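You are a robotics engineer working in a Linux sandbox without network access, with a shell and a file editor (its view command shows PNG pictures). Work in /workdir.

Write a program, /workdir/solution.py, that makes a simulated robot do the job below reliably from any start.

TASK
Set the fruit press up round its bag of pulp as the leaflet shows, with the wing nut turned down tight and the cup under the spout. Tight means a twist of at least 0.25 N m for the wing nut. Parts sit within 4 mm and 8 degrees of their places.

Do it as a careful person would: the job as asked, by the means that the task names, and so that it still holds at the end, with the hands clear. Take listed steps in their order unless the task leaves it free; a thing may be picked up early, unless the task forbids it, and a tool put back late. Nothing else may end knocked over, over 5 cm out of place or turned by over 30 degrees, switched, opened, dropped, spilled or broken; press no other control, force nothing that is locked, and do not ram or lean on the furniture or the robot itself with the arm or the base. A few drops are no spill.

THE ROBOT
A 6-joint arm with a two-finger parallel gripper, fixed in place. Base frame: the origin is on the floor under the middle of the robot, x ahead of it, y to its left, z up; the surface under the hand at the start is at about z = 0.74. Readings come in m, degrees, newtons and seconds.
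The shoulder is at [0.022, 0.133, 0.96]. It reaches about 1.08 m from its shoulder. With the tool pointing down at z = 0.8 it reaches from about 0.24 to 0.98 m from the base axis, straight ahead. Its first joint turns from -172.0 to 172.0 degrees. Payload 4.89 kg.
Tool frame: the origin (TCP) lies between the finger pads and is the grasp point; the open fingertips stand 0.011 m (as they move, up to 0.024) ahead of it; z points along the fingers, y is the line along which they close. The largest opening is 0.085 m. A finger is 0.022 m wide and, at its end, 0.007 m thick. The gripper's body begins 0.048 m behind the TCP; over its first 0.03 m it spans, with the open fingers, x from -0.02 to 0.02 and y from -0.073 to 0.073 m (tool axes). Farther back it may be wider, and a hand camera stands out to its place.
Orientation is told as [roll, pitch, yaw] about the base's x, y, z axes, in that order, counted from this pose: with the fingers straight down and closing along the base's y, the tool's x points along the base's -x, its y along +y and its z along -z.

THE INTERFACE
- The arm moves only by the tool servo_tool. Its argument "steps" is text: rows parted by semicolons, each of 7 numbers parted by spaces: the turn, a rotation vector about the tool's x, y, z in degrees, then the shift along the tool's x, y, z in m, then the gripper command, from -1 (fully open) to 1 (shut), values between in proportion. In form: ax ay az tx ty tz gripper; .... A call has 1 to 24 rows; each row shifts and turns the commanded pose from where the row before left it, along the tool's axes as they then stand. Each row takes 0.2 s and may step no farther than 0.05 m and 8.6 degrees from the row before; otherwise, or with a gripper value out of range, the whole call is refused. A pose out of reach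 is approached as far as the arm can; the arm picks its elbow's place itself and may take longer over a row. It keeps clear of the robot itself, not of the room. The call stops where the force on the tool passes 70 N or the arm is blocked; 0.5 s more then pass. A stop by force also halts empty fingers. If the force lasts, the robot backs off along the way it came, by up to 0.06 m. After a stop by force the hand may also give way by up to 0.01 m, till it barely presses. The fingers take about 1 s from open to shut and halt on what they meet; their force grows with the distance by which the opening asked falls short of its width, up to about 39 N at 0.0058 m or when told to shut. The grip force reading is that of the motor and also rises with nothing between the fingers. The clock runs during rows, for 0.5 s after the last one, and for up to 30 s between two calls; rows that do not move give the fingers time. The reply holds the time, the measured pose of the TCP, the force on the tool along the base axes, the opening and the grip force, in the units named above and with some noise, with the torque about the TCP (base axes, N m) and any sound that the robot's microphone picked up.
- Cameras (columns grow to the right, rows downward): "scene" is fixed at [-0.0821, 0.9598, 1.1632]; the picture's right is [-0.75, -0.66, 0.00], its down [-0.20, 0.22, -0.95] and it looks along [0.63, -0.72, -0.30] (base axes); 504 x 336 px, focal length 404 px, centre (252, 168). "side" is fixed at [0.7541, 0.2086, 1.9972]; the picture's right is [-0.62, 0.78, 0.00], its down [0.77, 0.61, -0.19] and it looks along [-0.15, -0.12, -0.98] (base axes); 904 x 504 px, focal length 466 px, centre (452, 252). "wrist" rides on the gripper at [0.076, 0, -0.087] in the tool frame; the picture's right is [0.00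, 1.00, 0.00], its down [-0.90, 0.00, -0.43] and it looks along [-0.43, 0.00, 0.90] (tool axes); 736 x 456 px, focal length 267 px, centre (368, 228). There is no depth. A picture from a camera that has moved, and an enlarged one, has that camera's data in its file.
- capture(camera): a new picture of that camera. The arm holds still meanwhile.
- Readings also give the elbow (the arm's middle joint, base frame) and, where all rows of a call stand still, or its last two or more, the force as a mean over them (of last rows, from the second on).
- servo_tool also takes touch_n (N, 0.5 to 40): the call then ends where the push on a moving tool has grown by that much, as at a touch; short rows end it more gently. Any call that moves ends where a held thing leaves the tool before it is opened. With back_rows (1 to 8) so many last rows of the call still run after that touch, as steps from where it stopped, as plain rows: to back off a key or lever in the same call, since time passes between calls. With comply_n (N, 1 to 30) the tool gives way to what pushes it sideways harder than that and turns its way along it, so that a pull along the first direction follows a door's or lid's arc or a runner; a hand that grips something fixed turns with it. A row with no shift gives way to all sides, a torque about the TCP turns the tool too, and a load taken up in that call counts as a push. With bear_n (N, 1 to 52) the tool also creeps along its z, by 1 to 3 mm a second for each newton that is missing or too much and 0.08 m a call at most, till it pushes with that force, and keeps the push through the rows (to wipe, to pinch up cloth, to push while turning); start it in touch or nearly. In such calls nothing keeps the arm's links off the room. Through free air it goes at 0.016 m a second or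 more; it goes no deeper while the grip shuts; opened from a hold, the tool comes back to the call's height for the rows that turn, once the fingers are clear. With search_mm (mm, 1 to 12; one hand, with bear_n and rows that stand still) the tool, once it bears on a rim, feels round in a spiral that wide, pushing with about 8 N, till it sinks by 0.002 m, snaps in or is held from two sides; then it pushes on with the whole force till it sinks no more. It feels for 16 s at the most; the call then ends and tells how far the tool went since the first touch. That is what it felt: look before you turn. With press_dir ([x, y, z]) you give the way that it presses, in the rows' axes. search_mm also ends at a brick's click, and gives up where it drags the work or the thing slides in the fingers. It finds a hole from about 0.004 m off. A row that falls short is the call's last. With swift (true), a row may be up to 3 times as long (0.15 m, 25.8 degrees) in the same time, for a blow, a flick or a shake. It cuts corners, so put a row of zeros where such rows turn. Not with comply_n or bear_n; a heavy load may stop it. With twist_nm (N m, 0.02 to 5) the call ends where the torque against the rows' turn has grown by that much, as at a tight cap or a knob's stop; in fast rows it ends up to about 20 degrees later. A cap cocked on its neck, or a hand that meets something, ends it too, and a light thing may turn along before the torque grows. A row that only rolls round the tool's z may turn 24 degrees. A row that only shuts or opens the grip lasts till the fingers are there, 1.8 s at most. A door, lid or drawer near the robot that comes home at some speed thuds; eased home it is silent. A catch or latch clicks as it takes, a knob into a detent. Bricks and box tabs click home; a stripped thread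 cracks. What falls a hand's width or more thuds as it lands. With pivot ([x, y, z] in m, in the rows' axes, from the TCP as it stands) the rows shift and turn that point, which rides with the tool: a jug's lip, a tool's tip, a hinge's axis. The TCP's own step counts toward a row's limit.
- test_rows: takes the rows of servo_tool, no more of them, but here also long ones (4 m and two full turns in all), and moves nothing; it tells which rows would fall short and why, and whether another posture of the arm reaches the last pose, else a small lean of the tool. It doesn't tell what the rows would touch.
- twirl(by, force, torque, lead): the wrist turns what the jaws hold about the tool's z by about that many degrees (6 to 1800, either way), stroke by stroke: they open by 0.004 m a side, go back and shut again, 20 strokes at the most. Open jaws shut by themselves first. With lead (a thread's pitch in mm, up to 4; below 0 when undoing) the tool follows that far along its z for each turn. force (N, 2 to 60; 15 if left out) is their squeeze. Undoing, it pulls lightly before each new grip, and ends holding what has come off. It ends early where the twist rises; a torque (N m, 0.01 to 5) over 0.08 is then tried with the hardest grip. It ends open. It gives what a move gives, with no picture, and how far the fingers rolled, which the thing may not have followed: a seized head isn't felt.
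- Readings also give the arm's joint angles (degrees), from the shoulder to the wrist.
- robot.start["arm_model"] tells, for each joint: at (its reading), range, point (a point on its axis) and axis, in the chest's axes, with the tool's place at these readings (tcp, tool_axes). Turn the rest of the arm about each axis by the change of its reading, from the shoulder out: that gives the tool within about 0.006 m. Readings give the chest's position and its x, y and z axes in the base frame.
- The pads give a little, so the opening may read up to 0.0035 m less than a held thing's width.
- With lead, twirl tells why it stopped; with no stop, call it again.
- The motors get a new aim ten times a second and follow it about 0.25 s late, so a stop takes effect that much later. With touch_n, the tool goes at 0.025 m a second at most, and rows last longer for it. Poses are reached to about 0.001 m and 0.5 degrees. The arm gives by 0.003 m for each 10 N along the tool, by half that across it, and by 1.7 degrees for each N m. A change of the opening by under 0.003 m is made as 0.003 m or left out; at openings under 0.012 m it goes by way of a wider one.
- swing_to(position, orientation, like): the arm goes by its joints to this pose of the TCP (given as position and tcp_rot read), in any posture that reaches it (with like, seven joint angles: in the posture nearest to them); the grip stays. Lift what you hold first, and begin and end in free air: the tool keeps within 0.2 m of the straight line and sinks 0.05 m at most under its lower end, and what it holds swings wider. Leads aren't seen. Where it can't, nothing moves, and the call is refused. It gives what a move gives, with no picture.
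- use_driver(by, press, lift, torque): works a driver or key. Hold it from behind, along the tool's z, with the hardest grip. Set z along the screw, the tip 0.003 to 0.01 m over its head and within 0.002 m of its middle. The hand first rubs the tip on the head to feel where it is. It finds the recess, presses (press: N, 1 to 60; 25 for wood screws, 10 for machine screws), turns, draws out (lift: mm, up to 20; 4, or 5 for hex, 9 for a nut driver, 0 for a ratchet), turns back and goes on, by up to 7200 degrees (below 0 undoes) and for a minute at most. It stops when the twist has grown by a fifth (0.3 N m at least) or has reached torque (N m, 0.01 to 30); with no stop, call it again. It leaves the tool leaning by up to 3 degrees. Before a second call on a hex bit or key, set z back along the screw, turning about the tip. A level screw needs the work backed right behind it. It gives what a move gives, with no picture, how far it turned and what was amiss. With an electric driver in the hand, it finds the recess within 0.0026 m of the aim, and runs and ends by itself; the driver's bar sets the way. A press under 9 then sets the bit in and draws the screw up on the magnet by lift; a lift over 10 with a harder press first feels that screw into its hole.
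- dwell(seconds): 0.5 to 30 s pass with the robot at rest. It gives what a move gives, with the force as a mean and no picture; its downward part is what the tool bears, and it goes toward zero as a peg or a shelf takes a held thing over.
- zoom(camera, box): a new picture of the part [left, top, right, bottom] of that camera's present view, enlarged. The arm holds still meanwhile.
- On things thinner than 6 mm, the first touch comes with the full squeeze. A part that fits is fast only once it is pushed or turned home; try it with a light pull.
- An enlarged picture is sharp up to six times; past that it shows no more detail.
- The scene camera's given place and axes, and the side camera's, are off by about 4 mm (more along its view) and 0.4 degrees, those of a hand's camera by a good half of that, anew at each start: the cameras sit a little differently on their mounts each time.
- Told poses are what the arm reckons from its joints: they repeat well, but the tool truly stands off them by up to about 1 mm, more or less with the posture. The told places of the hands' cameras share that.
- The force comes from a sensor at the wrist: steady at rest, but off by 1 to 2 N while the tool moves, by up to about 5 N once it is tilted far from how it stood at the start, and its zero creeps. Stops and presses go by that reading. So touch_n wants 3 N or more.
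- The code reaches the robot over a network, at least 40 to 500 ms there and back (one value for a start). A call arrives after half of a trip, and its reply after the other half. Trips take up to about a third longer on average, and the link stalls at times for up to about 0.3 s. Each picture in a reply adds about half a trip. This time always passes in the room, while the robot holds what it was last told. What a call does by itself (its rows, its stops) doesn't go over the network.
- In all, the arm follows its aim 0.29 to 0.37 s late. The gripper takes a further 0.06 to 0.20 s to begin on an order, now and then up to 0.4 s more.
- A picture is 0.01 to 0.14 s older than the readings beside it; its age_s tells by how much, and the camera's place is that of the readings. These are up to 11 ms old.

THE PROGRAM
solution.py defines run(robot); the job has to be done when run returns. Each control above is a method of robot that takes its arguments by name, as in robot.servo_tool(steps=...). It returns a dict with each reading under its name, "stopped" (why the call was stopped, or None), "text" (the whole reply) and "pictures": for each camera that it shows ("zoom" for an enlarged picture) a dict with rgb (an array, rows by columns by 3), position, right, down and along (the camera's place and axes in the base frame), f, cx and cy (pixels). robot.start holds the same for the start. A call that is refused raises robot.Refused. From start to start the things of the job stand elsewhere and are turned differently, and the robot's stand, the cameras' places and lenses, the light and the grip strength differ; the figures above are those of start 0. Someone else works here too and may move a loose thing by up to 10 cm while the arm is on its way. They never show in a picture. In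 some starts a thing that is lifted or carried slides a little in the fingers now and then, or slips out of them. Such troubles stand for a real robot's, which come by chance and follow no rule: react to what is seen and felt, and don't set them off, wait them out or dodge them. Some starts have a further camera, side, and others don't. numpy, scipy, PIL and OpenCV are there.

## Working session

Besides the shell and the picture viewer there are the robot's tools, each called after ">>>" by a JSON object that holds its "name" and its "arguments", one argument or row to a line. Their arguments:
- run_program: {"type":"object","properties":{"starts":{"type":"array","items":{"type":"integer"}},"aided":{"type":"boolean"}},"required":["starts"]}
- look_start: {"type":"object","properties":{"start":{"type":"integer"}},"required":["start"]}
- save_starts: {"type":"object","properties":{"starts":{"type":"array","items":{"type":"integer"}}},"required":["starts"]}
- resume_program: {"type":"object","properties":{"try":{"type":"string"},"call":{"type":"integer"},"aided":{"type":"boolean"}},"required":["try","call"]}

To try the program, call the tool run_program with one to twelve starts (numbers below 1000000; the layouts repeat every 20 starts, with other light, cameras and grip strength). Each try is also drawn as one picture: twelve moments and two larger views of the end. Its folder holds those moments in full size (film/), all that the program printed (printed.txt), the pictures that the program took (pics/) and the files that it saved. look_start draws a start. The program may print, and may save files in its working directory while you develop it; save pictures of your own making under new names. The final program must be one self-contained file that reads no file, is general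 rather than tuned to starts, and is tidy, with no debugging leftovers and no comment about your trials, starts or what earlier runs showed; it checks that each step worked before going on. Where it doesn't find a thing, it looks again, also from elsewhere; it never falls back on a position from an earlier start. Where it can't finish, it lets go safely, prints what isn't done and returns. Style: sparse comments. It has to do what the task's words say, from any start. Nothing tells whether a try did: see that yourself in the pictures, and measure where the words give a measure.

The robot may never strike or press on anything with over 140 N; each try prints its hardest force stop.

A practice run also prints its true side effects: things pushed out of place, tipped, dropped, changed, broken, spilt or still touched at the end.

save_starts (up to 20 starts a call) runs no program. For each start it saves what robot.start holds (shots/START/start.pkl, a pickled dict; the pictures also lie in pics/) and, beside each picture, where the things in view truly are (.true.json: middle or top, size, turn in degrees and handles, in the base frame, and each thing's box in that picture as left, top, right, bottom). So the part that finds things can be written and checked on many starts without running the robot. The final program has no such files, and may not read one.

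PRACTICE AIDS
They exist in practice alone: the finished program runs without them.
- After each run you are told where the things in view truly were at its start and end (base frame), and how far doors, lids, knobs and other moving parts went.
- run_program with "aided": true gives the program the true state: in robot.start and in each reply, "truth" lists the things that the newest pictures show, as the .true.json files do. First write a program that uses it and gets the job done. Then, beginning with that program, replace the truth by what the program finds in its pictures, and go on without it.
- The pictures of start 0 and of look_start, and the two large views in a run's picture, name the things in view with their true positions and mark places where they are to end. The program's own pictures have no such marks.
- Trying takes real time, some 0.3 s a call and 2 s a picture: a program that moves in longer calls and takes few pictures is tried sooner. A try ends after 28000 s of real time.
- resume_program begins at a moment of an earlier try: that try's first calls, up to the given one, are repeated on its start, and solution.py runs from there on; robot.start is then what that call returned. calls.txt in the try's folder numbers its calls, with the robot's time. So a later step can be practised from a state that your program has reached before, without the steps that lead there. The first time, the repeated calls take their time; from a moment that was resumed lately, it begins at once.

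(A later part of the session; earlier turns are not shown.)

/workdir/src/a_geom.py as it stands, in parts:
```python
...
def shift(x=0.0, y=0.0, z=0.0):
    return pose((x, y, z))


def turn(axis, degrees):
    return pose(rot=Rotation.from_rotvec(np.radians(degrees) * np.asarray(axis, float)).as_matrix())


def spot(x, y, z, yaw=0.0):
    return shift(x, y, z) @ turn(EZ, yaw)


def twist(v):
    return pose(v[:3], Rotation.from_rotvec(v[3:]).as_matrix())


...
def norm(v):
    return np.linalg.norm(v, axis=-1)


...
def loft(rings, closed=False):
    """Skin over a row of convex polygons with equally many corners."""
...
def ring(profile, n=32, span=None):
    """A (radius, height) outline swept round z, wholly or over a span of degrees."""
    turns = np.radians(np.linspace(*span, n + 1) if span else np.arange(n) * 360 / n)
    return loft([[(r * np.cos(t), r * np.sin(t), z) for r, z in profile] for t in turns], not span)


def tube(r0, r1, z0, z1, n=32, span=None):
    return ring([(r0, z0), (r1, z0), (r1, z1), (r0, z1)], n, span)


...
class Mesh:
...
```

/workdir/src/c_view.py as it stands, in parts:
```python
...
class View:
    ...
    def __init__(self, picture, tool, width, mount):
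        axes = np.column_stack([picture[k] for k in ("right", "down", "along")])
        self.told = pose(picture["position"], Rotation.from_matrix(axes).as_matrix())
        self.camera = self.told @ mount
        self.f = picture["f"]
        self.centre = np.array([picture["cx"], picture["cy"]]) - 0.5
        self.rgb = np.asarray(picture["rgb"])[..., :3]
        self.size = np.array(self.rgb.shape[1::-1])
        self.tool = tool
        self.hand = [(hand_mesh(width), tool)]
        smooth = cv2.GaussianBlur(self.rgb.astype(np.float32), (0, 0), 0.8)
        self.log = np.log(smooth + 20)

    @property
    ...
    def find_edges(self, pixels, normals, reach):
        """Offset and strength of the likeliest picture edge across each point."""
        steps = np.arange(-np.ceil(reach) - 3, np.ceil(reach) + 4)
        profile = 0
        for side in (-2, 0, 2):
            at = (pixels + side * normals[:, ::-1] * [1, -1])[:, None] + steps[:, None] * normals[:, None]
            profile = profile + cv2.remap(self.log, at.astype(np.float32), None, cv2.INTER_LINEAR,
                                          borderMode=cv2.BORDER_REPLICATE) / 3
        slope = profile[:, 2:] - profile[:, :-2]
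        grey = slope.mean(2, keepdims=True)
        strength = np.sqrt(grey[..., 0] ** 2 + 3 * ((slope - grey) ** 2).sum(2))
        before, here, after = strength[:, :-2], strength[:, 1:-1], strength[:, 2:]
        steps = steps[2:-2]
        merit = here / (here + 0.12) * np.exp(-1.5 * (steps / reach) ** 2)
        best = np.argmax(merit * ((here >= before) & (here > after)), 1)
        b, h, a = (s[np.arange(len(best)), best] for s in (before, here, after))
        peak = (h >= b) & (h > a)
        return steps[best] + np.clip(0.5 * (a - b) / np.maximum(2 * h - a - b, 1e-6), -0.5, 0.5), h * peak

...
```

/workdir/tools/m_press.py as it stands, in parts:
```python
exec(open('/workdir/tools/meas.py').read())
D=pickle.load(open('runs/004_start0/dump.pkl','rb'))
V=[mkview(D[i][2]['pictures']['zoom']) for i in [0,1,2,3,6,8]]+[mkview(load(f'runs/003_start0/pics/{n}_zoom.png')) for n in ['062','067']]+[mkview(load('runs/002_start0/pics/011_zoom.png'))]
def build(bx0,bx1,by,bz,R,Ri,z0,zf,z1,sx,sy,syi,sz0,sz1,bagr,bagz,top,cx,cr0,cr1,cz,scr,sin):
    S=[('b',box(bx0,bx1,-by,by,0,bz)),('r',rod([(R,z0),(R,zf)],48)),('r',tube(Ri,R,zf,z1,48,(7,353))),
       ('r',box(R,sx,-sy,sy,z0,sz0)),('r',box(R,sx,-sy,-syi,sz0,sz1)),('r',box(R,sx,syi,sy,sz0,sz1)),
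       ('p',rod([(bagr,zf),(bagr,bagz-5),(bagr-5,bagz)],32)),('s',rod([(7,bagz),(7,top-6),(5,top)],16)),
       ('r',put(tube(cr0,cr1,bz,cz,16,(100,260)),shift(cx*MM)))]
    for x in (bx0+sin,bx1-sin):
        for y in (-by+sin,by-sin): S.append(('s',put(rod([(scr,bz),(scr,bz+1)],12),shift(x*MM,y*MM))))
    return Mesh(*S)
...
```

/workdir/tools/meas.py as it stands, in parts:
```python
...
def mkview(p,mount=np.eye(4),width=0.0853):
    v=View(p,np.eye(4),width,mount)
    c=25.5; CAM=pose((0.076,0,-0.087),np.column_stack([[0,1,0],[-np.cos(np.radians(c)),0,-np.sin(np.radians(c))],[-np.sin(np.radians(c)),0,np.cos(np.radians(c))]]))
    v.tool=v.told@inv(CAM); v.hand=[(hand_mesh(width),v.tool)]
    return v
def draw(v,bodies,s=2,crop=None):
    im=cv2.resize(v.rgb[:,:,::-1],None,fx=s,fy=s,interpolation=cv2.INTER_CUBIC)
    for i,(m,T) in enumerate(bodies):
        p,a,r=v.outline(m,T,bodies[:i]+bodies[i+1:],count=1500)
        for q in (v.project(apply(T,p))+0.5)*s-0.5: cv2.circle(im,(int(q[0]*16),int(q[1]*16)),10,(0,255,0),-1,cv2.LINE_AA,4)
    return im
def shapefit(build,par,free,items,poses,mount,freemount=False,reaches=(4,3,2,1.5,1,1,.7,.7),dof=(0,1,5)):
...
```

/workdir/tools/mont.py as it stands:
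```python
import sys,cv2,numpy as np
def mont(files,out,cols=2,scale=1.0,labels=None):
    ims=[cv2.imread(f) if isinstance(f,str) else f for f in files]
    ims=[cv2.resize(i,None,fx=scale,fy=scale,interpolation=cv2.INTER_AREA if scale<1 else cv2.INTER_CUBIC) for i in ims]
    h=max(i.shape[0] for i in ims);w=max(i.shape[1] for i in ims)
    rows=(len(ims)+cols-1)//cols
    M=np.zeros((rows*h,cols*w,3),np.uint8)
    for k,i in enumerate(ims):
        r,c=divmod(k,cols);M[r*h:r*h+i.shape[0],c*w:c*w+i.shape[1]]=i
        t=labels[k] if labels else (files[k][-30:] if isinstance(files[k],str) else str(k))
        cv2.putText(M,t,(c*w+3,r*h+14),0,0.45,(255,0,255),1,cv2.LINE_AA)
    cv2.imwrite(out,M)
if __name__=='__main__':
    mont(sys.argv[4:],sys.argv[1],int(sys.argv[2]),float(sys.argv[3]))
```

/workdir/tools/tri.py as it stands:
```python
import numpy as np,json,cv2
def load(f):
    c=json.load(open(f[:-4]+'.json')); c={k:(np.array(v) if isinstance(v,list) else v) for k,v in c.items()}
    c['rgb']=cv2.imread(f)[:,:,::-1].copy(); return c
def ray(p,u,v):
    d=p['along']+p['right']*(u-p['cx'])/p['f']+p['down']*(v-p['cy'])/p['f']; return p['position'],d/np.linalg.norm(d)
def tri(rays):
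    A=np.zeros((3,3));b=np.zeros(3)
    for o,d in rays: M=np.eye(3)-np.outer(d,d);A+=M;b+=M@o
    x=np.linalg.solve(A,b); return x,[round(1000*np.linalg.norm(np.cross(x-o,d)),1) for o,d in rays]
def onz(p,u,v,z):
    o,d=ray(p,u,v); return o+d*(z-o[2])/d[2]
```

View /workdir/v/a.jpg

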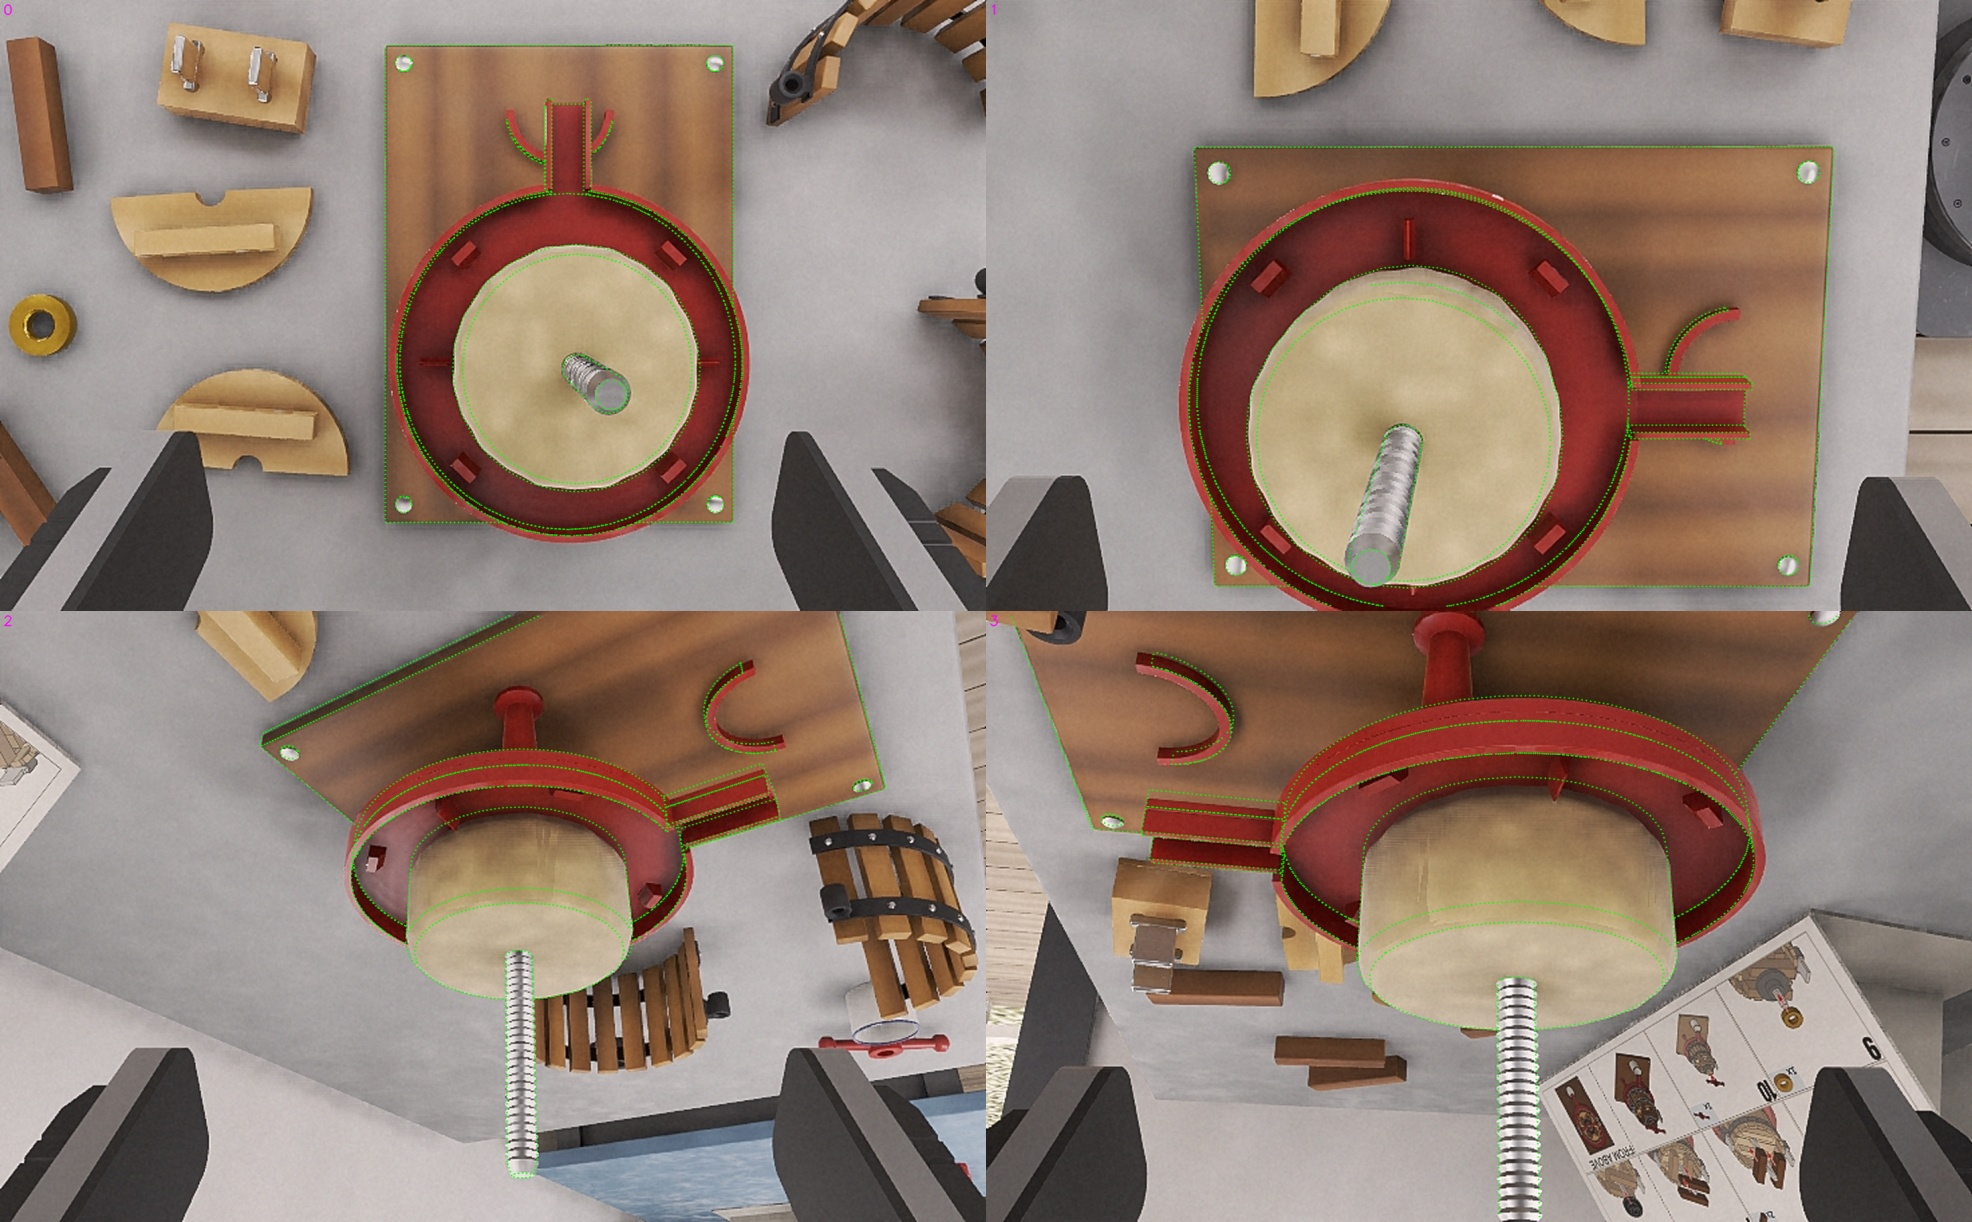

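```bash
cd /workdir; cat > tools/m_press2.py <<'E'
exec(open('/workdir/tools/m_press.py').read().split("def build")[0])
def build(bx0,bx1,by,bz,R,Ri,z0,zf,z1,sx,sy,syi,sz0,sz1,bagr,bagz,top,cx,cr0,cr1,cz,scr,sin,szb,l0,l1,lw,lz,lz0,lt,r0,r1,rw,rz,tipr,tiph,sr):
    S=[('b',box(bx0,bx1,-by,by,0,bz)),('r',ring([(1,z0),(R,z0),(R,z1),(Ri,z1),(Ri,zf),(1,zf)],48,(7,353))),
       ('r',box(Ri-20,sx,-sy,sy,szb,sz0)),('r',box(R,sx,-sy,-syi,sz0,sz1)),('r',box(R,sx,syi,sy,sz0,sz1)),
       ('p',rod([(bagr,zf),(bagr,bagz-5),(bagr-1.5,bagz-1.5),(bagr-5,bagz)],32)),('s',rod([(sr,bagz),(sr,top-tiph),(tipr,top)],16)),
       ('r',put(tube(cr0,cr1,bz,cz,16,(90,270)),shift(cx*MM)))]
    for x in (bx0+sin,bx1-sin):
        for y in (-by+sin,by-sin): S.append(('s',put(rod([(scr,bz),(scr,bz+1)],12),shift(x*MM,y*MM))))
    for a in (45,135,225,315):
        S.append(('r',put(loft([[(l0,y,zf),(l1,y,zf),(l1,y,lz),(lt,y,lz),(l0,y,lz0)] for y in (-lw,lw)]),turn(EZ,a))))
    for a in (90,270): S.append(('r',put(box(r0,r1,-rw,rw,zf,rz),turn(EZ,a))))
    return Mesh(*S)
par=dict(bx0=-103,bx1=191,by=107,bz=10,R=95.5,Ri=91.5,z0=60,zf=66,z1=79,sx=141,sy=12,syi=9,sz0=66,sz1=75,bagr=60,bagz=119.5,top=233,cx=149,cr0=29,cr1=33,cz=16,scr=5,sin=11,szb=63,l0=74.5,l1=81,lw=6,lz=78,lz0=72,lt=79,r0=64,r1=76,rw=1,rz=78,tipr=5,tiph=6,sr=7)
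T=spot(0.6287,0.1001,0.74,180); mount=twist([0,0,0.003,0.0014,0,-0.0007])
par,Ts,mount=shapefit(build,par,list(par),[(v,0) for v in V],[T],mount,True,reaches=(1.5,1.5,1.5,1,1,1,1))
mont([draw(V[i],[(build(**par),Ts[0])]) for i in (8,3,6,7)],'v/a.jpg',2,0.67)
E
python3 tools/m_press2.py
cat > tools/m_parts.py <<'E'
exec(open('/workdir/tools/meas.py').read())
mount=twist([0,0,0.003,0.0014,0,-0.0007])
Z=lambda *ns:[mkview(load(f'runs/003_start0/pics/{n:03d}_zoom.png'),mount) for n in ns]
def basket(r0,r1,w,H,pitch,hr,h0,h1,h2,h3,ex,ey,er,eh,ez0,ez1,span):
    S=[('w',put(box(r0,r1,-w,w,0,H),turn(EZ,pitch*k))) for k in range(-4,5)]
    S+=[('k',tube(r1,hr,a,b,18,(-span,span))) for a,b in ((h0,h1),(h2,h3))]
    S+=[('k',put(ring([(eh,ez0),(er,ez0),(er,ez1),(eh+1.5,ez1),(eh,ez1-2)],16),shift(ex*MM,s*ey*MM))) for s in (-1,1)]
    return Mesh(*S)
bp=dict(r0=65,r1=73,w=8.5,H=88,pitch=20,hr=75,h0=12,h1=22,h2=64,h3=74,ex=11,ey=83.5,er=7.5,eh=3.2,ez0=56,ez1=74,span=88)
def at(x,y,yaw,off): return spot(x,y,0.74,yaw)@shift(off)
out=[]
V=Z(19,24,29,33,38)
bp,Ts,_=shapefit(basket,bp,[],list(zip(V,[0,0,0,1,1])),[at(.672,.354,85,-.0395),at(.45,.302,183,-.0395)],mount,reaches=(3,2,2))
bp,Ts,_=shapefit(basket,bp,list(bp),list(zip(V,[0,0,0,1,1])),Ts,mount,reaches=(3,3,2,2,1.5,1.5,1,1,1))
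mont([draw(v,[(basket(**bp),Ts[i])]) for v,i in list(zip(V,[0,0,0,1,1]))[1:]],'v/b.jpg',2,0.6)
E
python3 tools/m_parts.py
```

```text
rms mm 0.2010400031457514 inl 0.5742276908782673
{'bx0': -102.93, 'bx1': 190.93, 'by': 107.12, 'bz': 9.63, 'R': 95.45, 'Ri': 91.51, 'z0': 60.94, 'zf': 66.73, 'z1': 79.01, 'sx': 140.85, 'sy': 11.84, 'syi': 9.02, 'sz0': 65.86, 'sz1': 75.08, 'bagr': 60.02, 'bagz': 118.98, 'top': 232.88, 'cx': 149.18, 'cr0': 27.84, 'cr1': 32.74, 'cz': 16.26, 'scr': 5.01, 'sin': 11.3, 'szb': 60.81, 'l0': 74.9, 'l1': 83.76, 'lw': 5.62, 'lz': 74.34, 'lz0': 69.99, 'lt': 78.43, 'r0': 63.63, 'r1': 75.07, 'rw': 1.99, 'rz': 78.65, 'tipr': 5.5, 'tiph': 4.68, 'sr': 7.44}
[0.6288 0.1001 0.74  ] -179.97
mount [0.0346 0.0272 3.1053] [ 0.1088 -0.0238 -0.0291]
rms mm 0.371204032542284 inl 0.3964147081363343
{'r0': 65.0, 'r1': 73.0, 'w': 8.5, 'H': 88.0, 'pitch': 20.0, 'hr': 75.0, 'h0': 12.0, 'h1': 22.0, 'h2': 64.0, 'h3': 74.0, 'ex': 11.0, 'ey': 83.5, 'er': 7.5, 'eh': 3.2, 'ez0': 56.0, 'ez1': 74.0, 'span': 88.0}
[0.6672 0.3163 0.74  ] 85.1
[0.4891 0.3043 0.74  ] -177.33
mount [0. 0. 3.] [ 0.0802  0.     -0.0401]
rms mm 0.13970893361742723 inl 0.5867742555124086
{'r0': 64.74, 'r1': 72.41, 'w': 8.27, 'H': 87.48, 'pitch': 19.76, 'hr': 74.73, 'h0': 14.78, 'h1': 25.8, 'h2': 64.43, 'h3': 75.59, 'ex': 10.82, 'ey': 83.04, 'er': 7.36, 'eh': 3.63, 'ez0': 60.37, 'ez1': 75.93, 'span': 87.4}
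[0.6668 0.3162 0.74  ] 84.77
[0.4868 0.3042 0.74  ] -177.4
mount [-0. -0.  3.] [ 0.0802 -0.     -0.0401]
```

View /workdir/v/a.jpg

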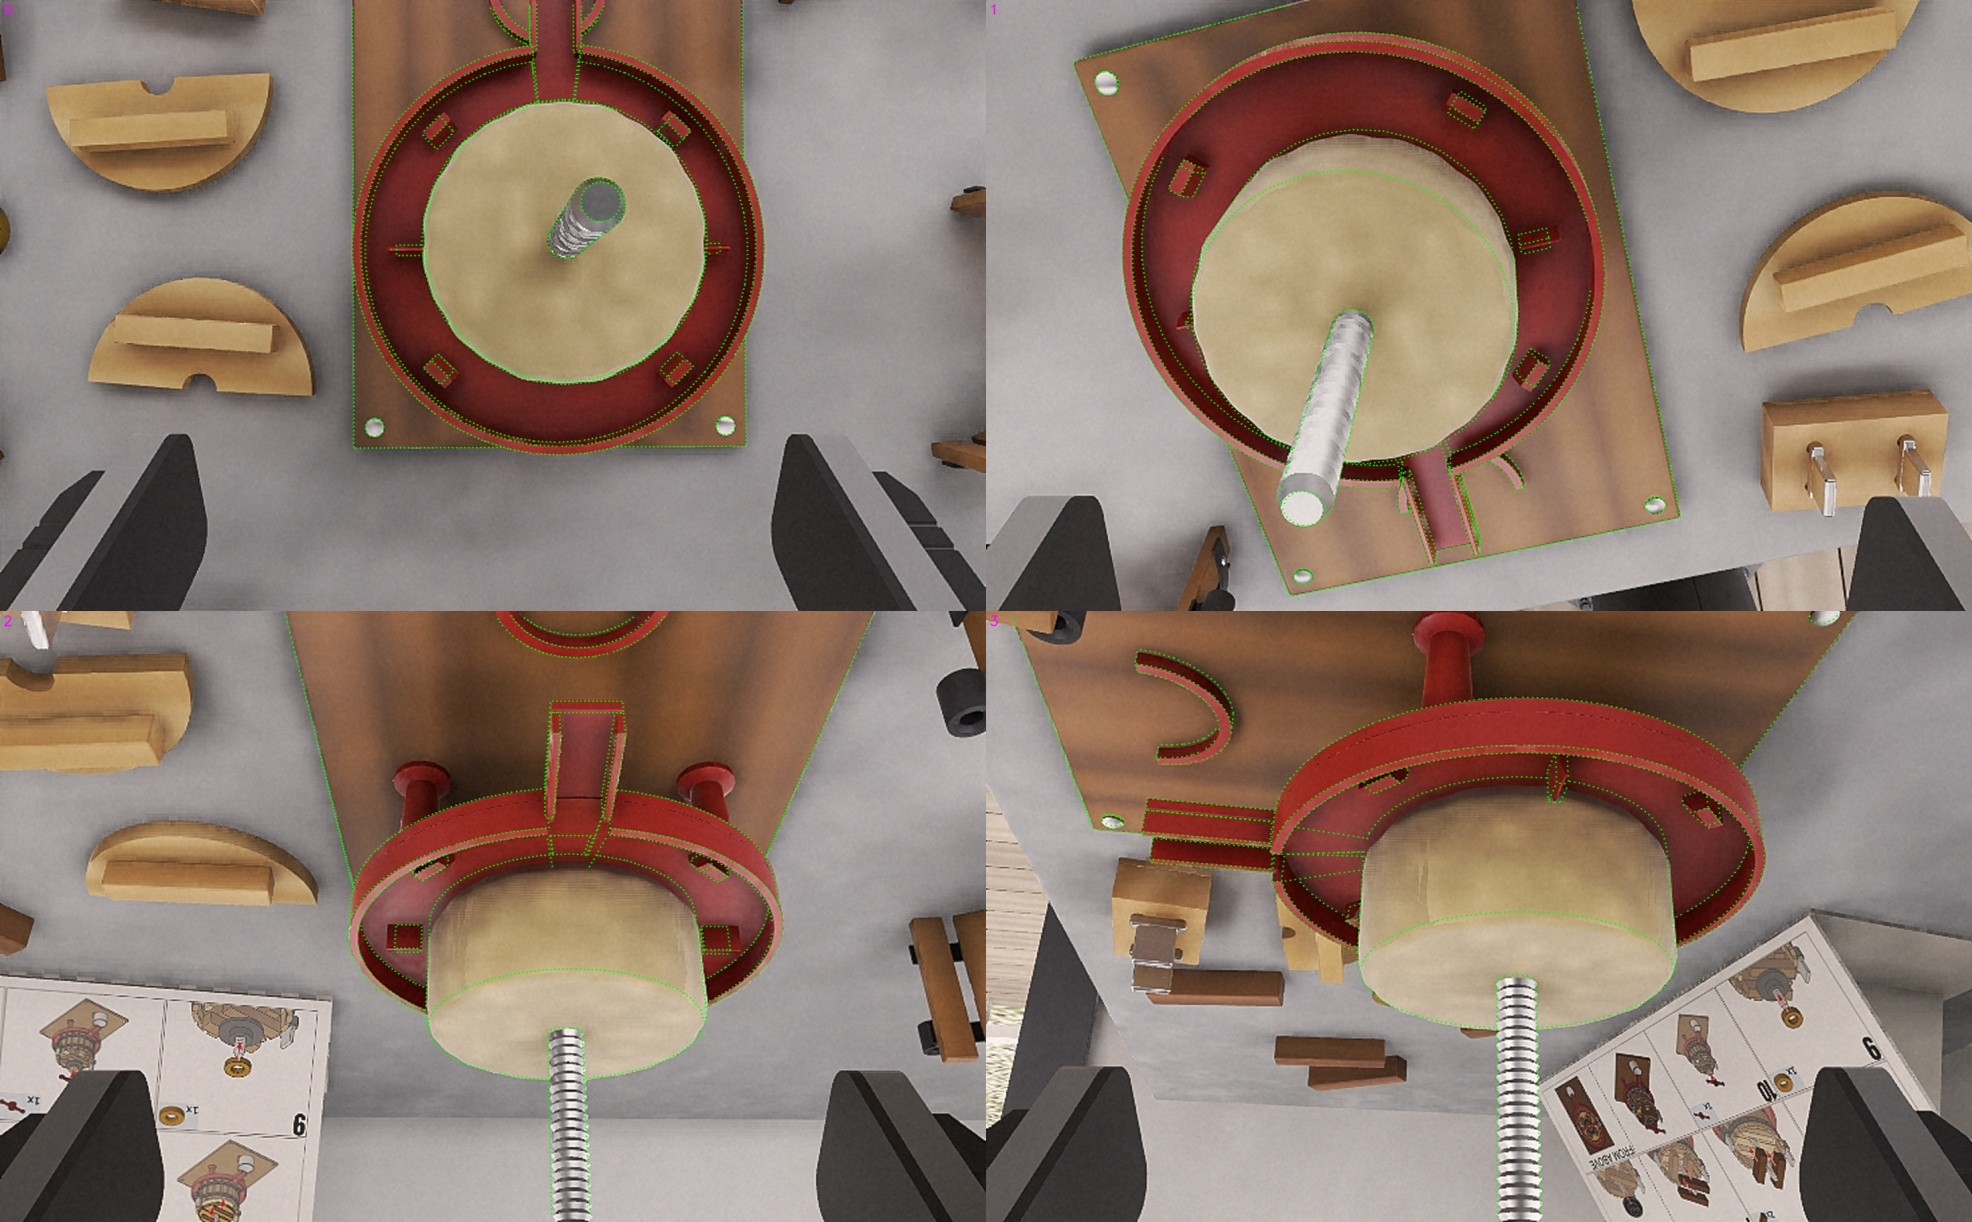

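View /workdir/v/b.jpg

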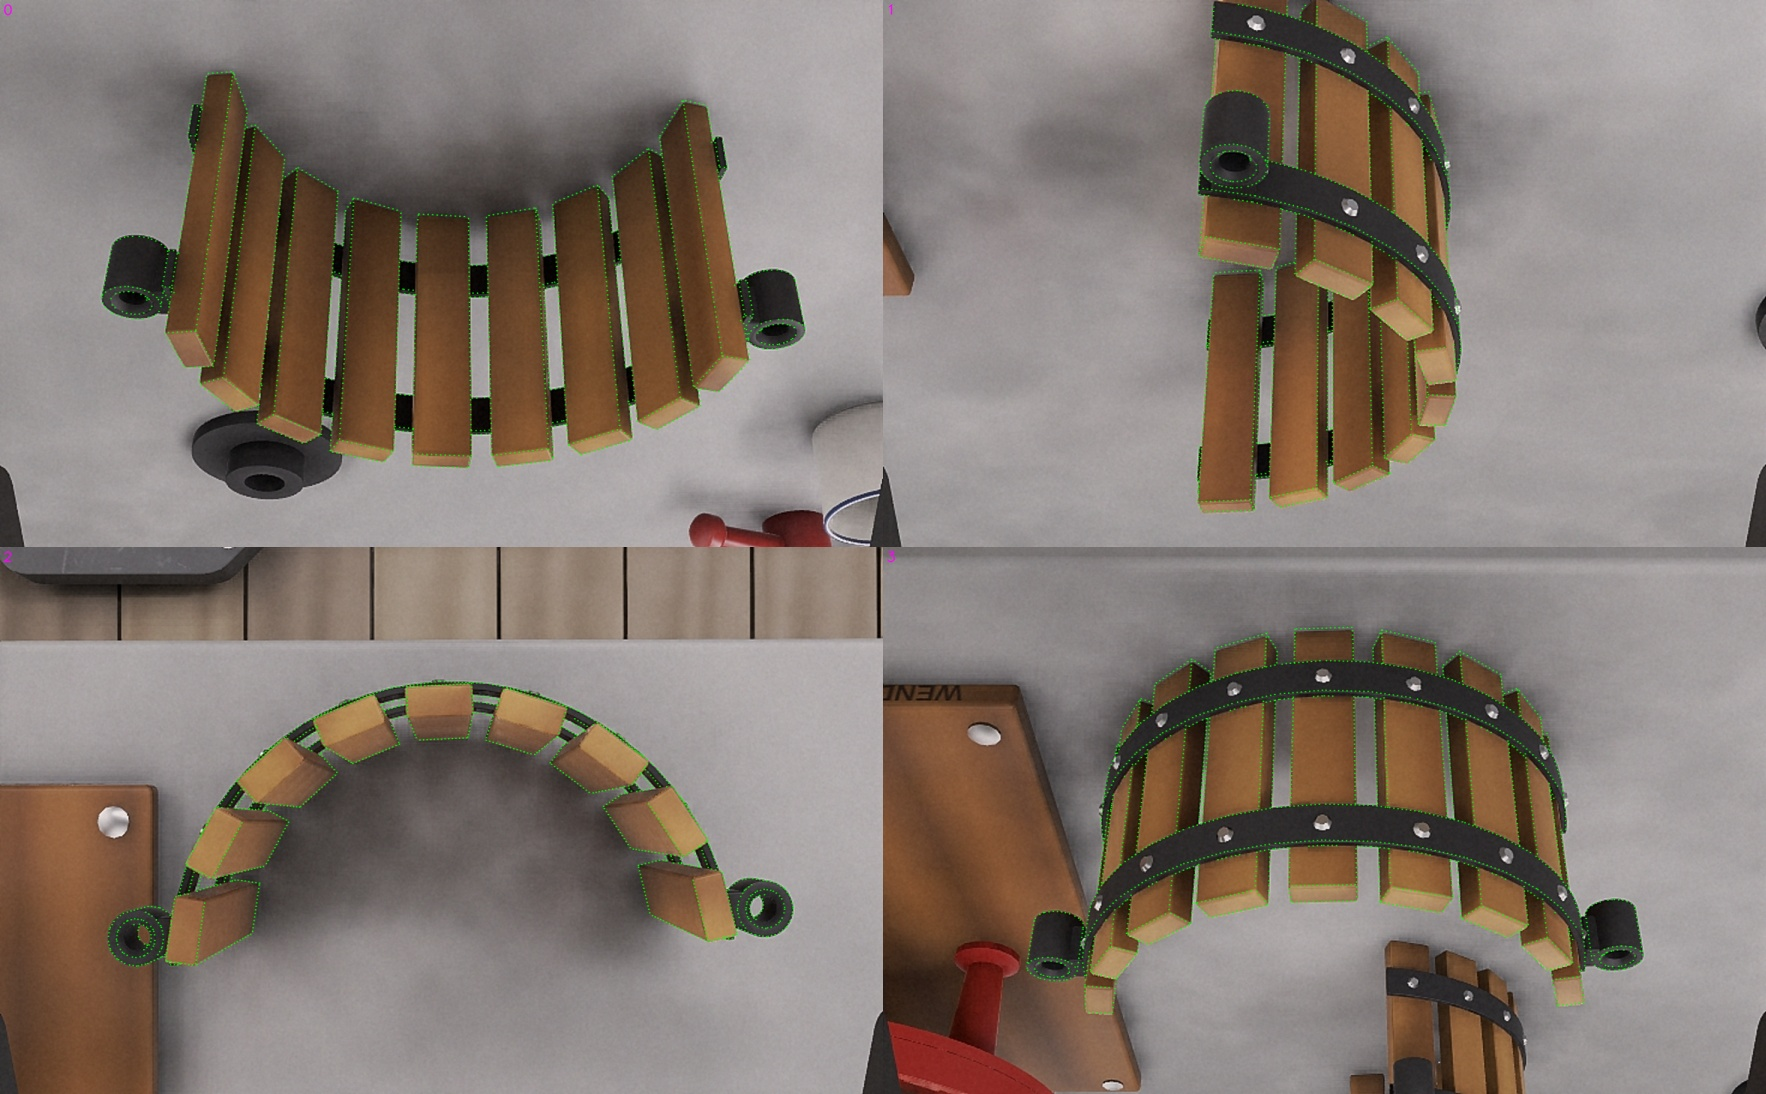

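```bash
cd /workdir; python3 - <<'E'
s=open('src/c_view.py').read()
s=s.replace("""        smooth = cv2.GaussianBlur(self.rgb.astype(np.float32), (0, 0), 0.8)
        self.log = np.log(smooth + 20)
""","""        self.smooth = cv2.GaussianBlur(self.rgb.astype(np.float32), (0, 0), 0.8)
""").replace("cv2.remap(self.log,","cv2.remap(self.smooth,").replace("""        slope = profile[:, 2:] - profile[:, :-2]
""","""        slope = (profile[:, 2:] - profile[:, :-2]) / (profile.mean((1, 2), keepdims=True) + 20)
""")
open('src/c_view.py','w').write(s)
E
cat > tools/m_parts2.py <<'E'
exec(open('/workdir/tools/m_press2.py').read().split("par,Ts,mount=shapefit")[0])
par.update({'R': 95.45, 'Ri': 91.51, 'z0': 60.94, 'zf': 66.73,'cr0':29,'szb':61,'l0':73.5,'l1':82,'lz':76,'rw':1.2,'r0':62,'r1':78,'sr':7.5,'tipr':5.5})
par,Ts,mount=shapefit(build,par,list(par),[(v,0) for v in V],[T],mount,True,reaches=(1.5,1.5,1.5,1,1,1,1),dof=(0,1,2,5))
exec("Z="+open('/workdir/tools/m_parts.py').read().split("\nZ=")[1].split("out=[]")[0])
bp.update({'h0': 14.78, 'h1': 25.8, 'h2': 64.43, 'h3': 75.59,'ez0':60.4,'ez1':76,'pitch':19.76})
V=Z(19,24,29,33,38)
bp,Ts,_=shapefit(basket,bp,list(bp),list(zip(V,[0,0,0,1,1])),[spot(.6668,.3162,.74,84.8),spot(.4868,.3042,.74,-177.4)],mount,reaches=(2,1.5,1.5,1,1,1),dof=(0,1,2,5))
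ims=[]
def go(b,p,ns,Ts,**k):
    V=Z(*ns); it=[(v,i) for v in V for i in range(len(Ts))]
    p,Ts,_=shapefit(b,p,[],it,Ts,mount,reaches=(3,2,1.5),**k)
    p,Ts,_=shapefit(b,p,list(p),it,Ts,mount,reaches=(2,1.5,1.5,1,1,.7,.7,.5,.5),**k)
    ims.extend(draw(v,[(b(**p),T) for T in Ts]) for v in V[-2:])
go(lambda r0,r1,H,zf,rb:Mesh(('w',ring([(.1,0),(rb,0),(r1,H),(r0,H),(r0,zf),(.1,zf)]))),dict(r0=25.5,r1=27.5,H=42,zf=3,rb=27.5),(43,47),[spot(.489,.529,.74)])
def nut(rh,R,H,az,a0,a1,bx,br,bl):
    arm=rod([(a0,R-3),(a1,bx-bl),(br*.9,bx-bl*.5),(br,bx),(br*.9,bx+bl*.5),(br*.45,bx+bl)],12)
    return Mesh(('r',tube(rh,R,0,H,24)),*[('r',put(arm,shift(z=az*MM)@turn(EY,s))) for s in (90,-90)])
go(nut,dict(rh=8,R=16,H=26,az=15,a0=6.5,a1=5,bx=55,br=9,bl=9),(43,47),[spot(.5,.631,.74,-27)])
go(lambda rh,r1,R,t,H:Mesh(('k',ring([(rh,0),(R,0),(R,t),(r1,t),(r1,H),(rh,H)]))),dict(rh=8.5,r1=16.5,R=33,t=6,H=18),(52,57),[spot(.754,.546,.74)])
go(lambda rh,R,H,c:Mesh(('y',ring([(rh,0),(R,0),(R,H),(rh+c,H),(rh,H-c)]))),dict(rh=8.5,R=19,H=9,c=1.2),(86,91),[spot(.612,-.222,.74)])
def plate(rh,R,t,x0,x1,L,H): return Mesh(('w',tube(rh,R,0,t,24,(-90,90))),('w',box(x0,x1,-L,L,t,H)))
go(plate,dict(rh=9.5,R=62,t=10,x0=21,x1=35,L=42,H=26),(96,100),[spot(.56,-.114,.74,3)@shift(-.031)])
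def holder(a,b,H,px,t,w,top,bw,bz,bt):
    S=[('w',box(-a,a,-b,b,0,H))]
    for s in(-1,1): S+=[('s',box(s*px-t,s*px+t,-w,w,bz,top)),('s',box(s*px-bt,s*px+bt,-bw,bw,H,bz))]
    return Mesh(*S)
go(holder,dict(a=42,b=25,H=25,px=22,t=3,w=11,top=53,bw=15,bz=30,bt=2.5),(72,76,81),[spot(.46,-.097,.74,-99)])
mont(ims,'v/a.jpg',3,0.42)
E
python3 tools/m_parts2.py | grep -v "^mount \[.*xx"
```

```text
rms mm 0.1916483652571556 inl 0.5891670370194318
{'bx0': -102.91, 'bx1': 190.82, 'by': 107.13, 'bz': 8.07, 'R': 95.42, 'Ri': 91.58, 'z0': 59.45, 'zf': 64.69, 'z1': 77.35, 'sx': 141.03, 'sy': 11.82, 'syi': 9.23, 'sz0': 62.8, 'sz1': 73.46, 'bagr': 59.78, 'bagz': 117.21, 'top': 231.06, 'cx': 149.04, 'cr0': 27.89, 'cr1': 32.62, 'cz': 14.69, 'scr': 4.82, 'sin': 11.42, 'szb': 58.98, 'l0': 74.62, 'l1': 83.6, 'lw': 5.55, 'lz': 72.62, 'lz0': 67.92, 'lt': 78.44, 'r0': 63.36, 'r1': 79.49, 'rw': 1.77, 'rz': 76.13, 'tipr': 5.51, 'tiph': 4.44, 'sr': 7.42}
[0.6288 0.1001 0.7418] -179.96
mount [ 0.0171 -0.0143  3.3838] [ 0.1018 -0.0221 -0.0305]
rms mm 0.11978234396217696 inl 0.6694201744715266
{'r0': 64.68, 'r1': 72.29, 'w': 8.29, 'H': 86.52, 'pitch': 19.75, 'hr': 74.7, 'h0': 13.76, 'h1': 24.9, 'h2': 63.36, 'h3': 74.61, 'ex': 10.82, 'ey': 82.95, 'er': 7.42, 'eh': 3.57, 'ez0': 59.3, 'ez1': 74.98, 'span': 87.44}
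[0.6669 0.3161 0.7408] 84.72
[0.4866 0.3041 0.7409] -177.42
mount [ 0.0171 -0.0143  3.3838] [ 0.1018 -0.0221 -0.0305]
rms mm 0.28463298227979267 inl 0.3789588861954582
{'r0': 25.5, 'r1': 27.5, 'H': 42.0, 'zf': 3.0, 'rb': 27.5}
[0.4885 0.5293 0.74  ] -2.6
mount [ 0.0171 -0.0143  3.3838] [ 0.1018 -0.0221 -0.0305]
rms mm 0.10248374915257319 inl 0.559633823081776
{'r0': 25.93, 'r1': 28.07, 'H': 42.77, 'zf': -0.35, 'rb': 26.01}
[0.4882 0.5298 0.74  ] -3.21
mount [ 0.0171 -0.0143  3.3838] [ 0.1018 -0.0221 -0.0305]
rms mm 0.2370227956266281 inl 0.504127553219331
{'rh': 8.0, 'R': 16.0, 'H': 26.0, 'az': 15.0, 'a0': 6.5, 'a1': 5.0, 'bx': 55.0, 'br': 9.0, 'bl': 9.0}
[0.4989 0.6311 0.74  ] -27.1
mount [ 0.0171 -0.0143  3.3838] [ 0.1018 -0.0221 -0.0305]
rms mm 0.1040773213921402 inl 0.6713622749093531
{'rh': 8.35, 'R': 15.79, 'H': 25.97, 'az': 16.01, 'a0': 6.28, 'a1': 4.83, 'bx': 55.74, 'br': 9.39, 'bl': 7.46}
[0.4988 0.631  0.74  ] -27.11
mount [ 0.0171 -0.0143  3.3838] [ 0.1018 -0.0221 -0.0305]
rms mm 0.23293840561496806 inl 0.5594491633184091
{'rh': 8.5, 'r1': 16.5, 'R': 33.0, 't': 6.0, 'H': 18.0}
[0.7526 0.5463 0.74  ] -0.81
mount [ 0.0171 -0.0143  3.3838] [ 0.1018 -0.0221 -0.0305]
rms mm 0.06089701306706781 inl 0.6331828344177983
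{'rh': 8.74, 'r1': 16.83, 'R': 32.66, 't': 6.29, 'H': 18.14}
[0.7523 0.5462 0.74  ] -0.17
mount [ 0.0171 -0.0143  3.3838] [ 0.1018 -0.0221 -0.0305]
rms mm 0.19917306132633444 inl 0.6481903015779421
{'rh': 8.5, 'R': 19.0, 'H': 9.0, 'c': 1.2}
[ 0.6105 -0.2214  0.74  ] 0.29
mount [ 0.0171 -0.0143  3.3838] [ 0.1018 -0.0221 -0.0305]
rms mm 0.05866049549005959 inl 0.6291137636576803
{'rh': 8.77, 'R': 18.79, 'H': 9.26, 'c': 1.02}
[ 0.6102 -0.2214  0.74  ] -0.09
mount [ 0.0171 -0.0143  3.3838] [ 0.1018 -0.0221 -0.0305]
rms mm 0.2828467141277193 inl 0.283120617104033
{'rh': 9.5, 'R': 62.0, 't': 10.0, 'x0': 21.0, 'x1': 35.0, 'L': 42.0, 'H': 26.0}
[ 0.5287 -0.1162  0.74  ] 3.29
mount [ 0.0171 -0.0143  3.3838] [ 0.1018 -0.0221 -0.0305]
rms mm 0.08039909465724256 inl 0.44446718177471306
{'rh': 9.54, 'R': 61.19, 't': 10.13, 'x0': 23.41, 'x1': 38.3, 'L': 41.41, 'H': 25.53}
[ 0.528  -0.1154  0.74  ] 3.27
mount [ 0.0171 -0.0143  3.3838] [ 0.1018 -0.0221 -0.0305]
rms mm 0.2551113121099683 inl 0.4628746120040263
{'a': 42.0, 'b': 25.0, 'H': 25.0, 'px': 22.0, 't': 3.0, 'w': 11.0, 'top': 53.0, 'bw': 15.0, 'bz': 30.0, 'bt': 2.5}
[ 0.4592 -0.0969  0.74  ] -98.64
mount [ 0.0171 -0.0143  3.3838] [ 0.1018 -0.0221 -0.0305]
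rms mm 0.06520499038461404 inl 0.5468805621475773
{'a': 41.56, 'b': 24.73, 'H': 25.3, 'px': 21.58, 't': 3.06, 'w': 10.72, 'top': 51.58, 'bw': 14.27, 'bz': 30.09, 'bt': 2.73}
[ 0.459  -0.0971  0.74  ] -98.58
mount [ 0.0171 -0.0143  3.3838] [ 0.1018 -0.0221 -0.0305]
```

View /workdir/v/a.jpg

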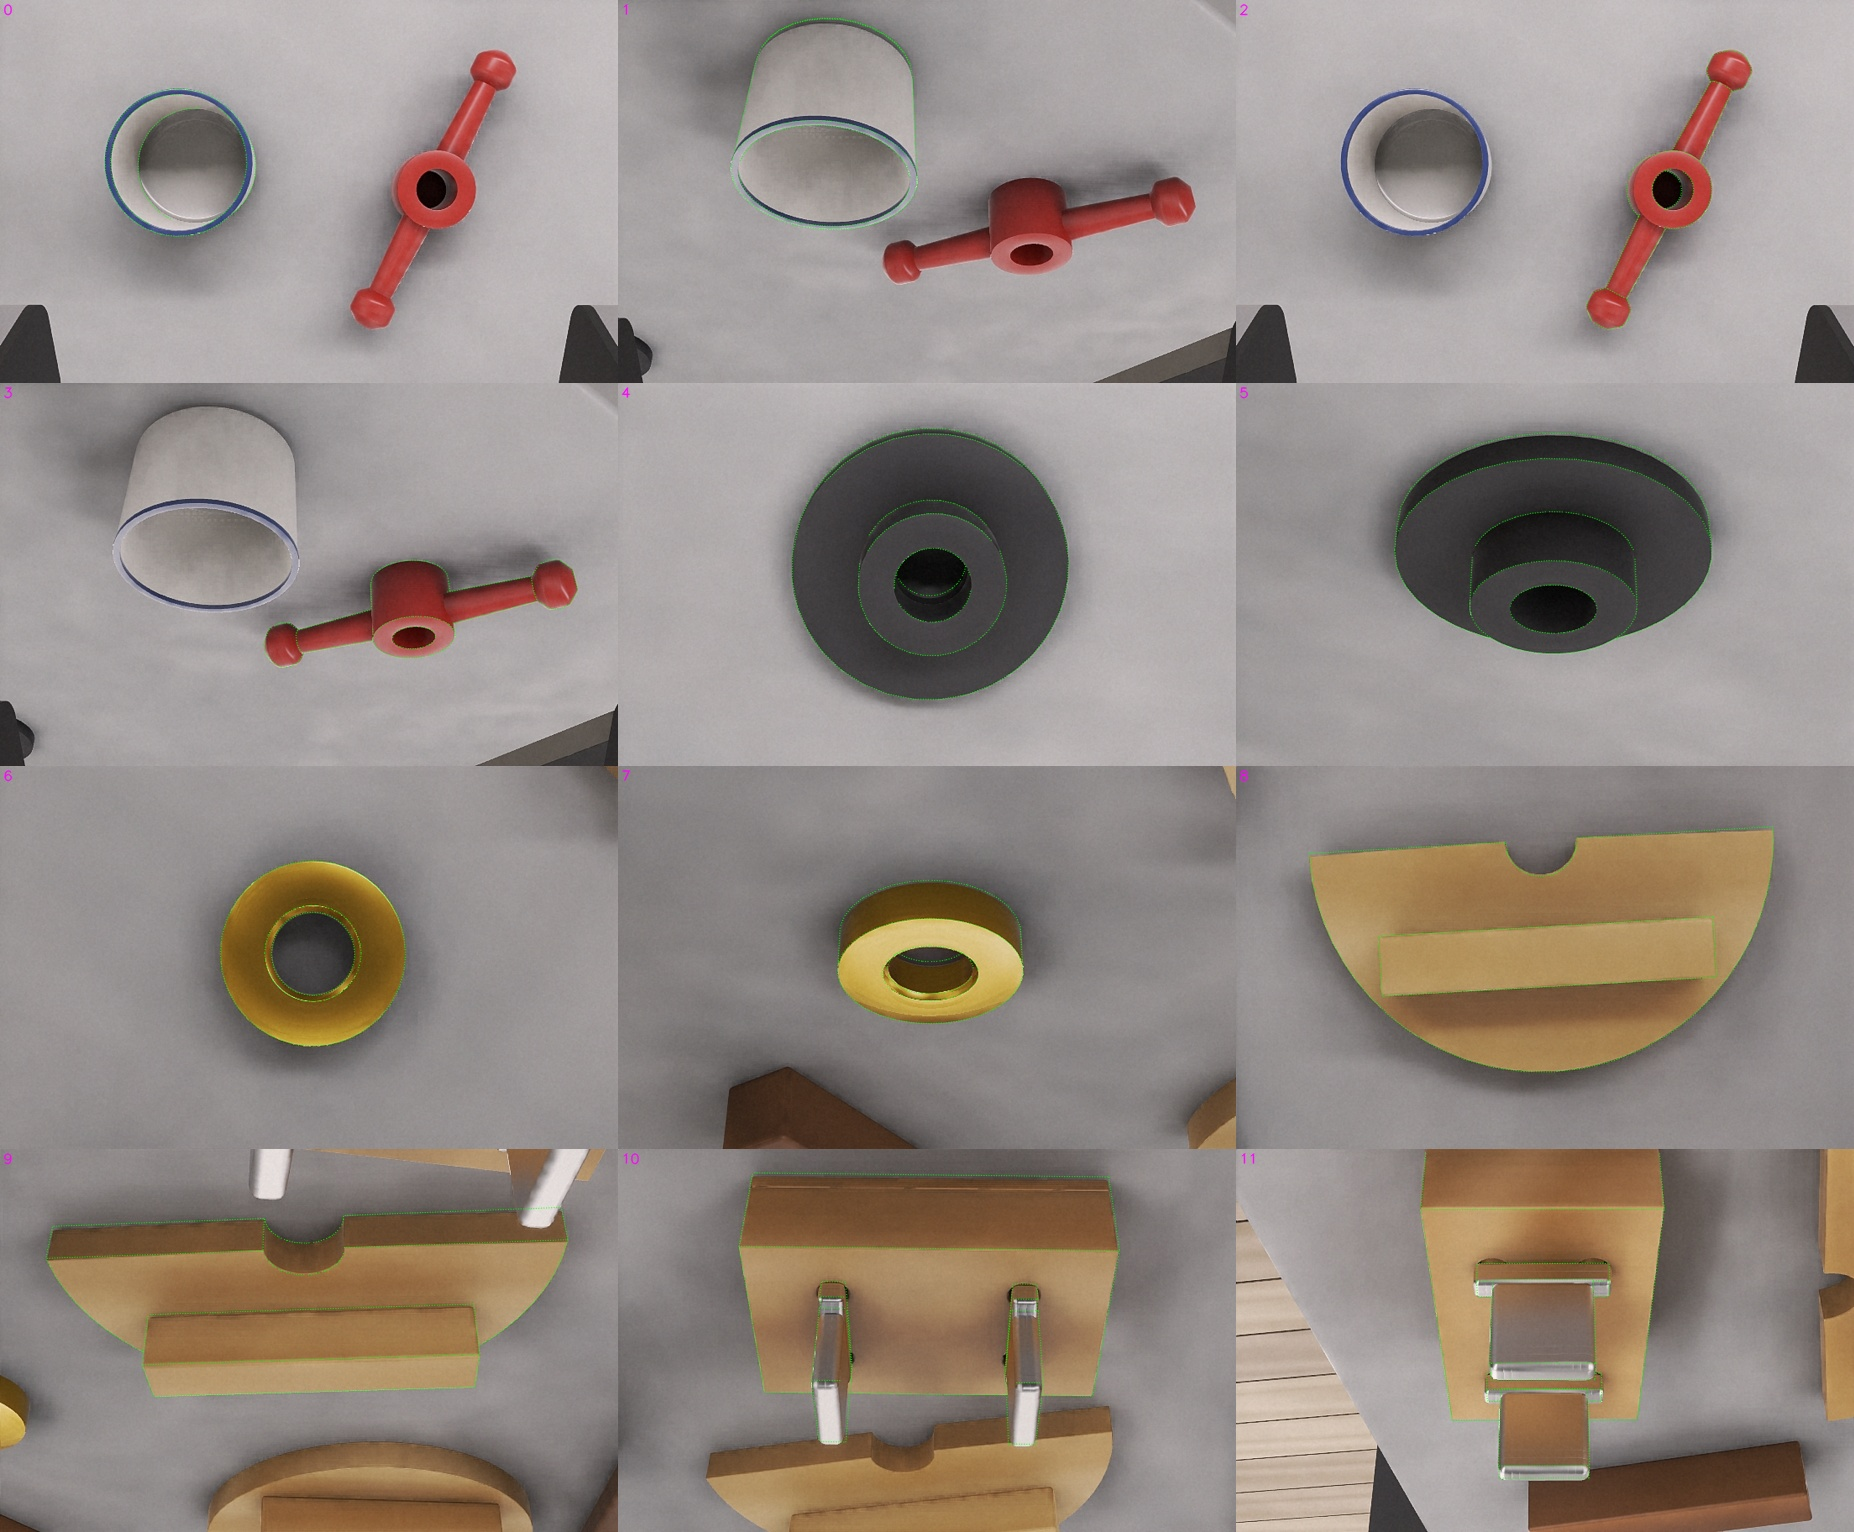

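```bash
cd /workdir; python3 - <<'E'
import cv2,numpy as np
a=cv2.imread('runs/003_start0/pics/005_zoom.png')[::-1,::-1].copy()
cv2.imwrite('v/a.png',cv2.resize(cv2.convertScaleAbs(a[70:456,340:660],alpha=1.9),None,fx=3,fy=3,interpolation=cv2.INTER_CUBIC))
import json
for i in range(20):
    T={}
    for c in ['side','wrist','scene']:
        for t in json.load(open(f'shots/{i}/pics/000_{c}.true.json'))['things']: T[(t['name'],tuple(t['centre']))]=t
    P=np.array([t['centre'] for t in T.values()]); r=np.hypot(P[:,0],P[:,1]); n=[t['name'] for t in T.values()]
    d=np.linalg.norm(P[:,None,:2]-P[None,:,:2],axis=2)
    print(i,'r',r.min().round(2),n[r.argmin()],r.max().round(2),n[r.argmax()],'x',P[:,0].min(),P[:,0].max(),'y',P[:,1].min(),P[:,1].max())
E
```

```text
0 r 0.47 locking pin 0.93 pressure disc x 0.45 0.754 y -0.422 0.631
1 r 0.49 locking pin 0.85 enamel cup x 0.41 0.711 y -0.451 0.577
2 r 0.56 locking pin 0.95 basket half x 0.54 0.914 y -0.434 0.513
3 r 0.63 locking pin 0.94 press block x 0.583 0.882 y -0.491 0.486
4 r 0.51 thrust washer 0.93 basket half x 0.511 0.832 y -0.282 0.572
5 r 0.43 wing nut 0.87 basket half x -0.066 0.687 y -0.836 -0.086
6 r 0.46 locking pin 0.78 press block x 0.434 0.677 y -0.417 0.504
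7 r 0.51 locking pin 0.91 basket half x 0.488 0.791 y -0.367 0.577
8 r 0.55 locking pin 0.95 pressure disc x 0.545 0.82 y -0.353 0.532
9 r 0.29 locking pin 0.8 basket half x 0.287 0.728 y -0.335 0.619
10 r 0.53 locking pin 0.92 basket half x 0.506 0.894 y -0.434 0.558
11 r 0.51 thrust washer 0.91 press block x 0.513 0.874 y -0.458 0.576
12 r 0.61 locking pin 1.05 pressure disc x 0.578 0.907 y -0.356 0.525
13 r 0.49 locking pin 0.85 basket half x -0.005 0.755 y -0.778 0.002
14 r 0.54 locking pin 0.96 basket half x 0.538 0.876 y -0.394 0.629
15 r 0.5 wing nut 0.95 press block x -0.011 0.703 y -0.911 -0.152
16 r 0.5 wing nut 0.97 press block x 0.499 0.824 y -0.624 0.349
17 r 0.49 wing nut 0.87 pressure disc x 0.438 0.74 y -0.442 0.515
18 r 0.5 locking pin 0.89 basket half x 0.048 0.696 y 0.145 0.834
19 r 0.53 locking pin 0.88 press block x 0.486 0.818 y -0.408 0.563
```

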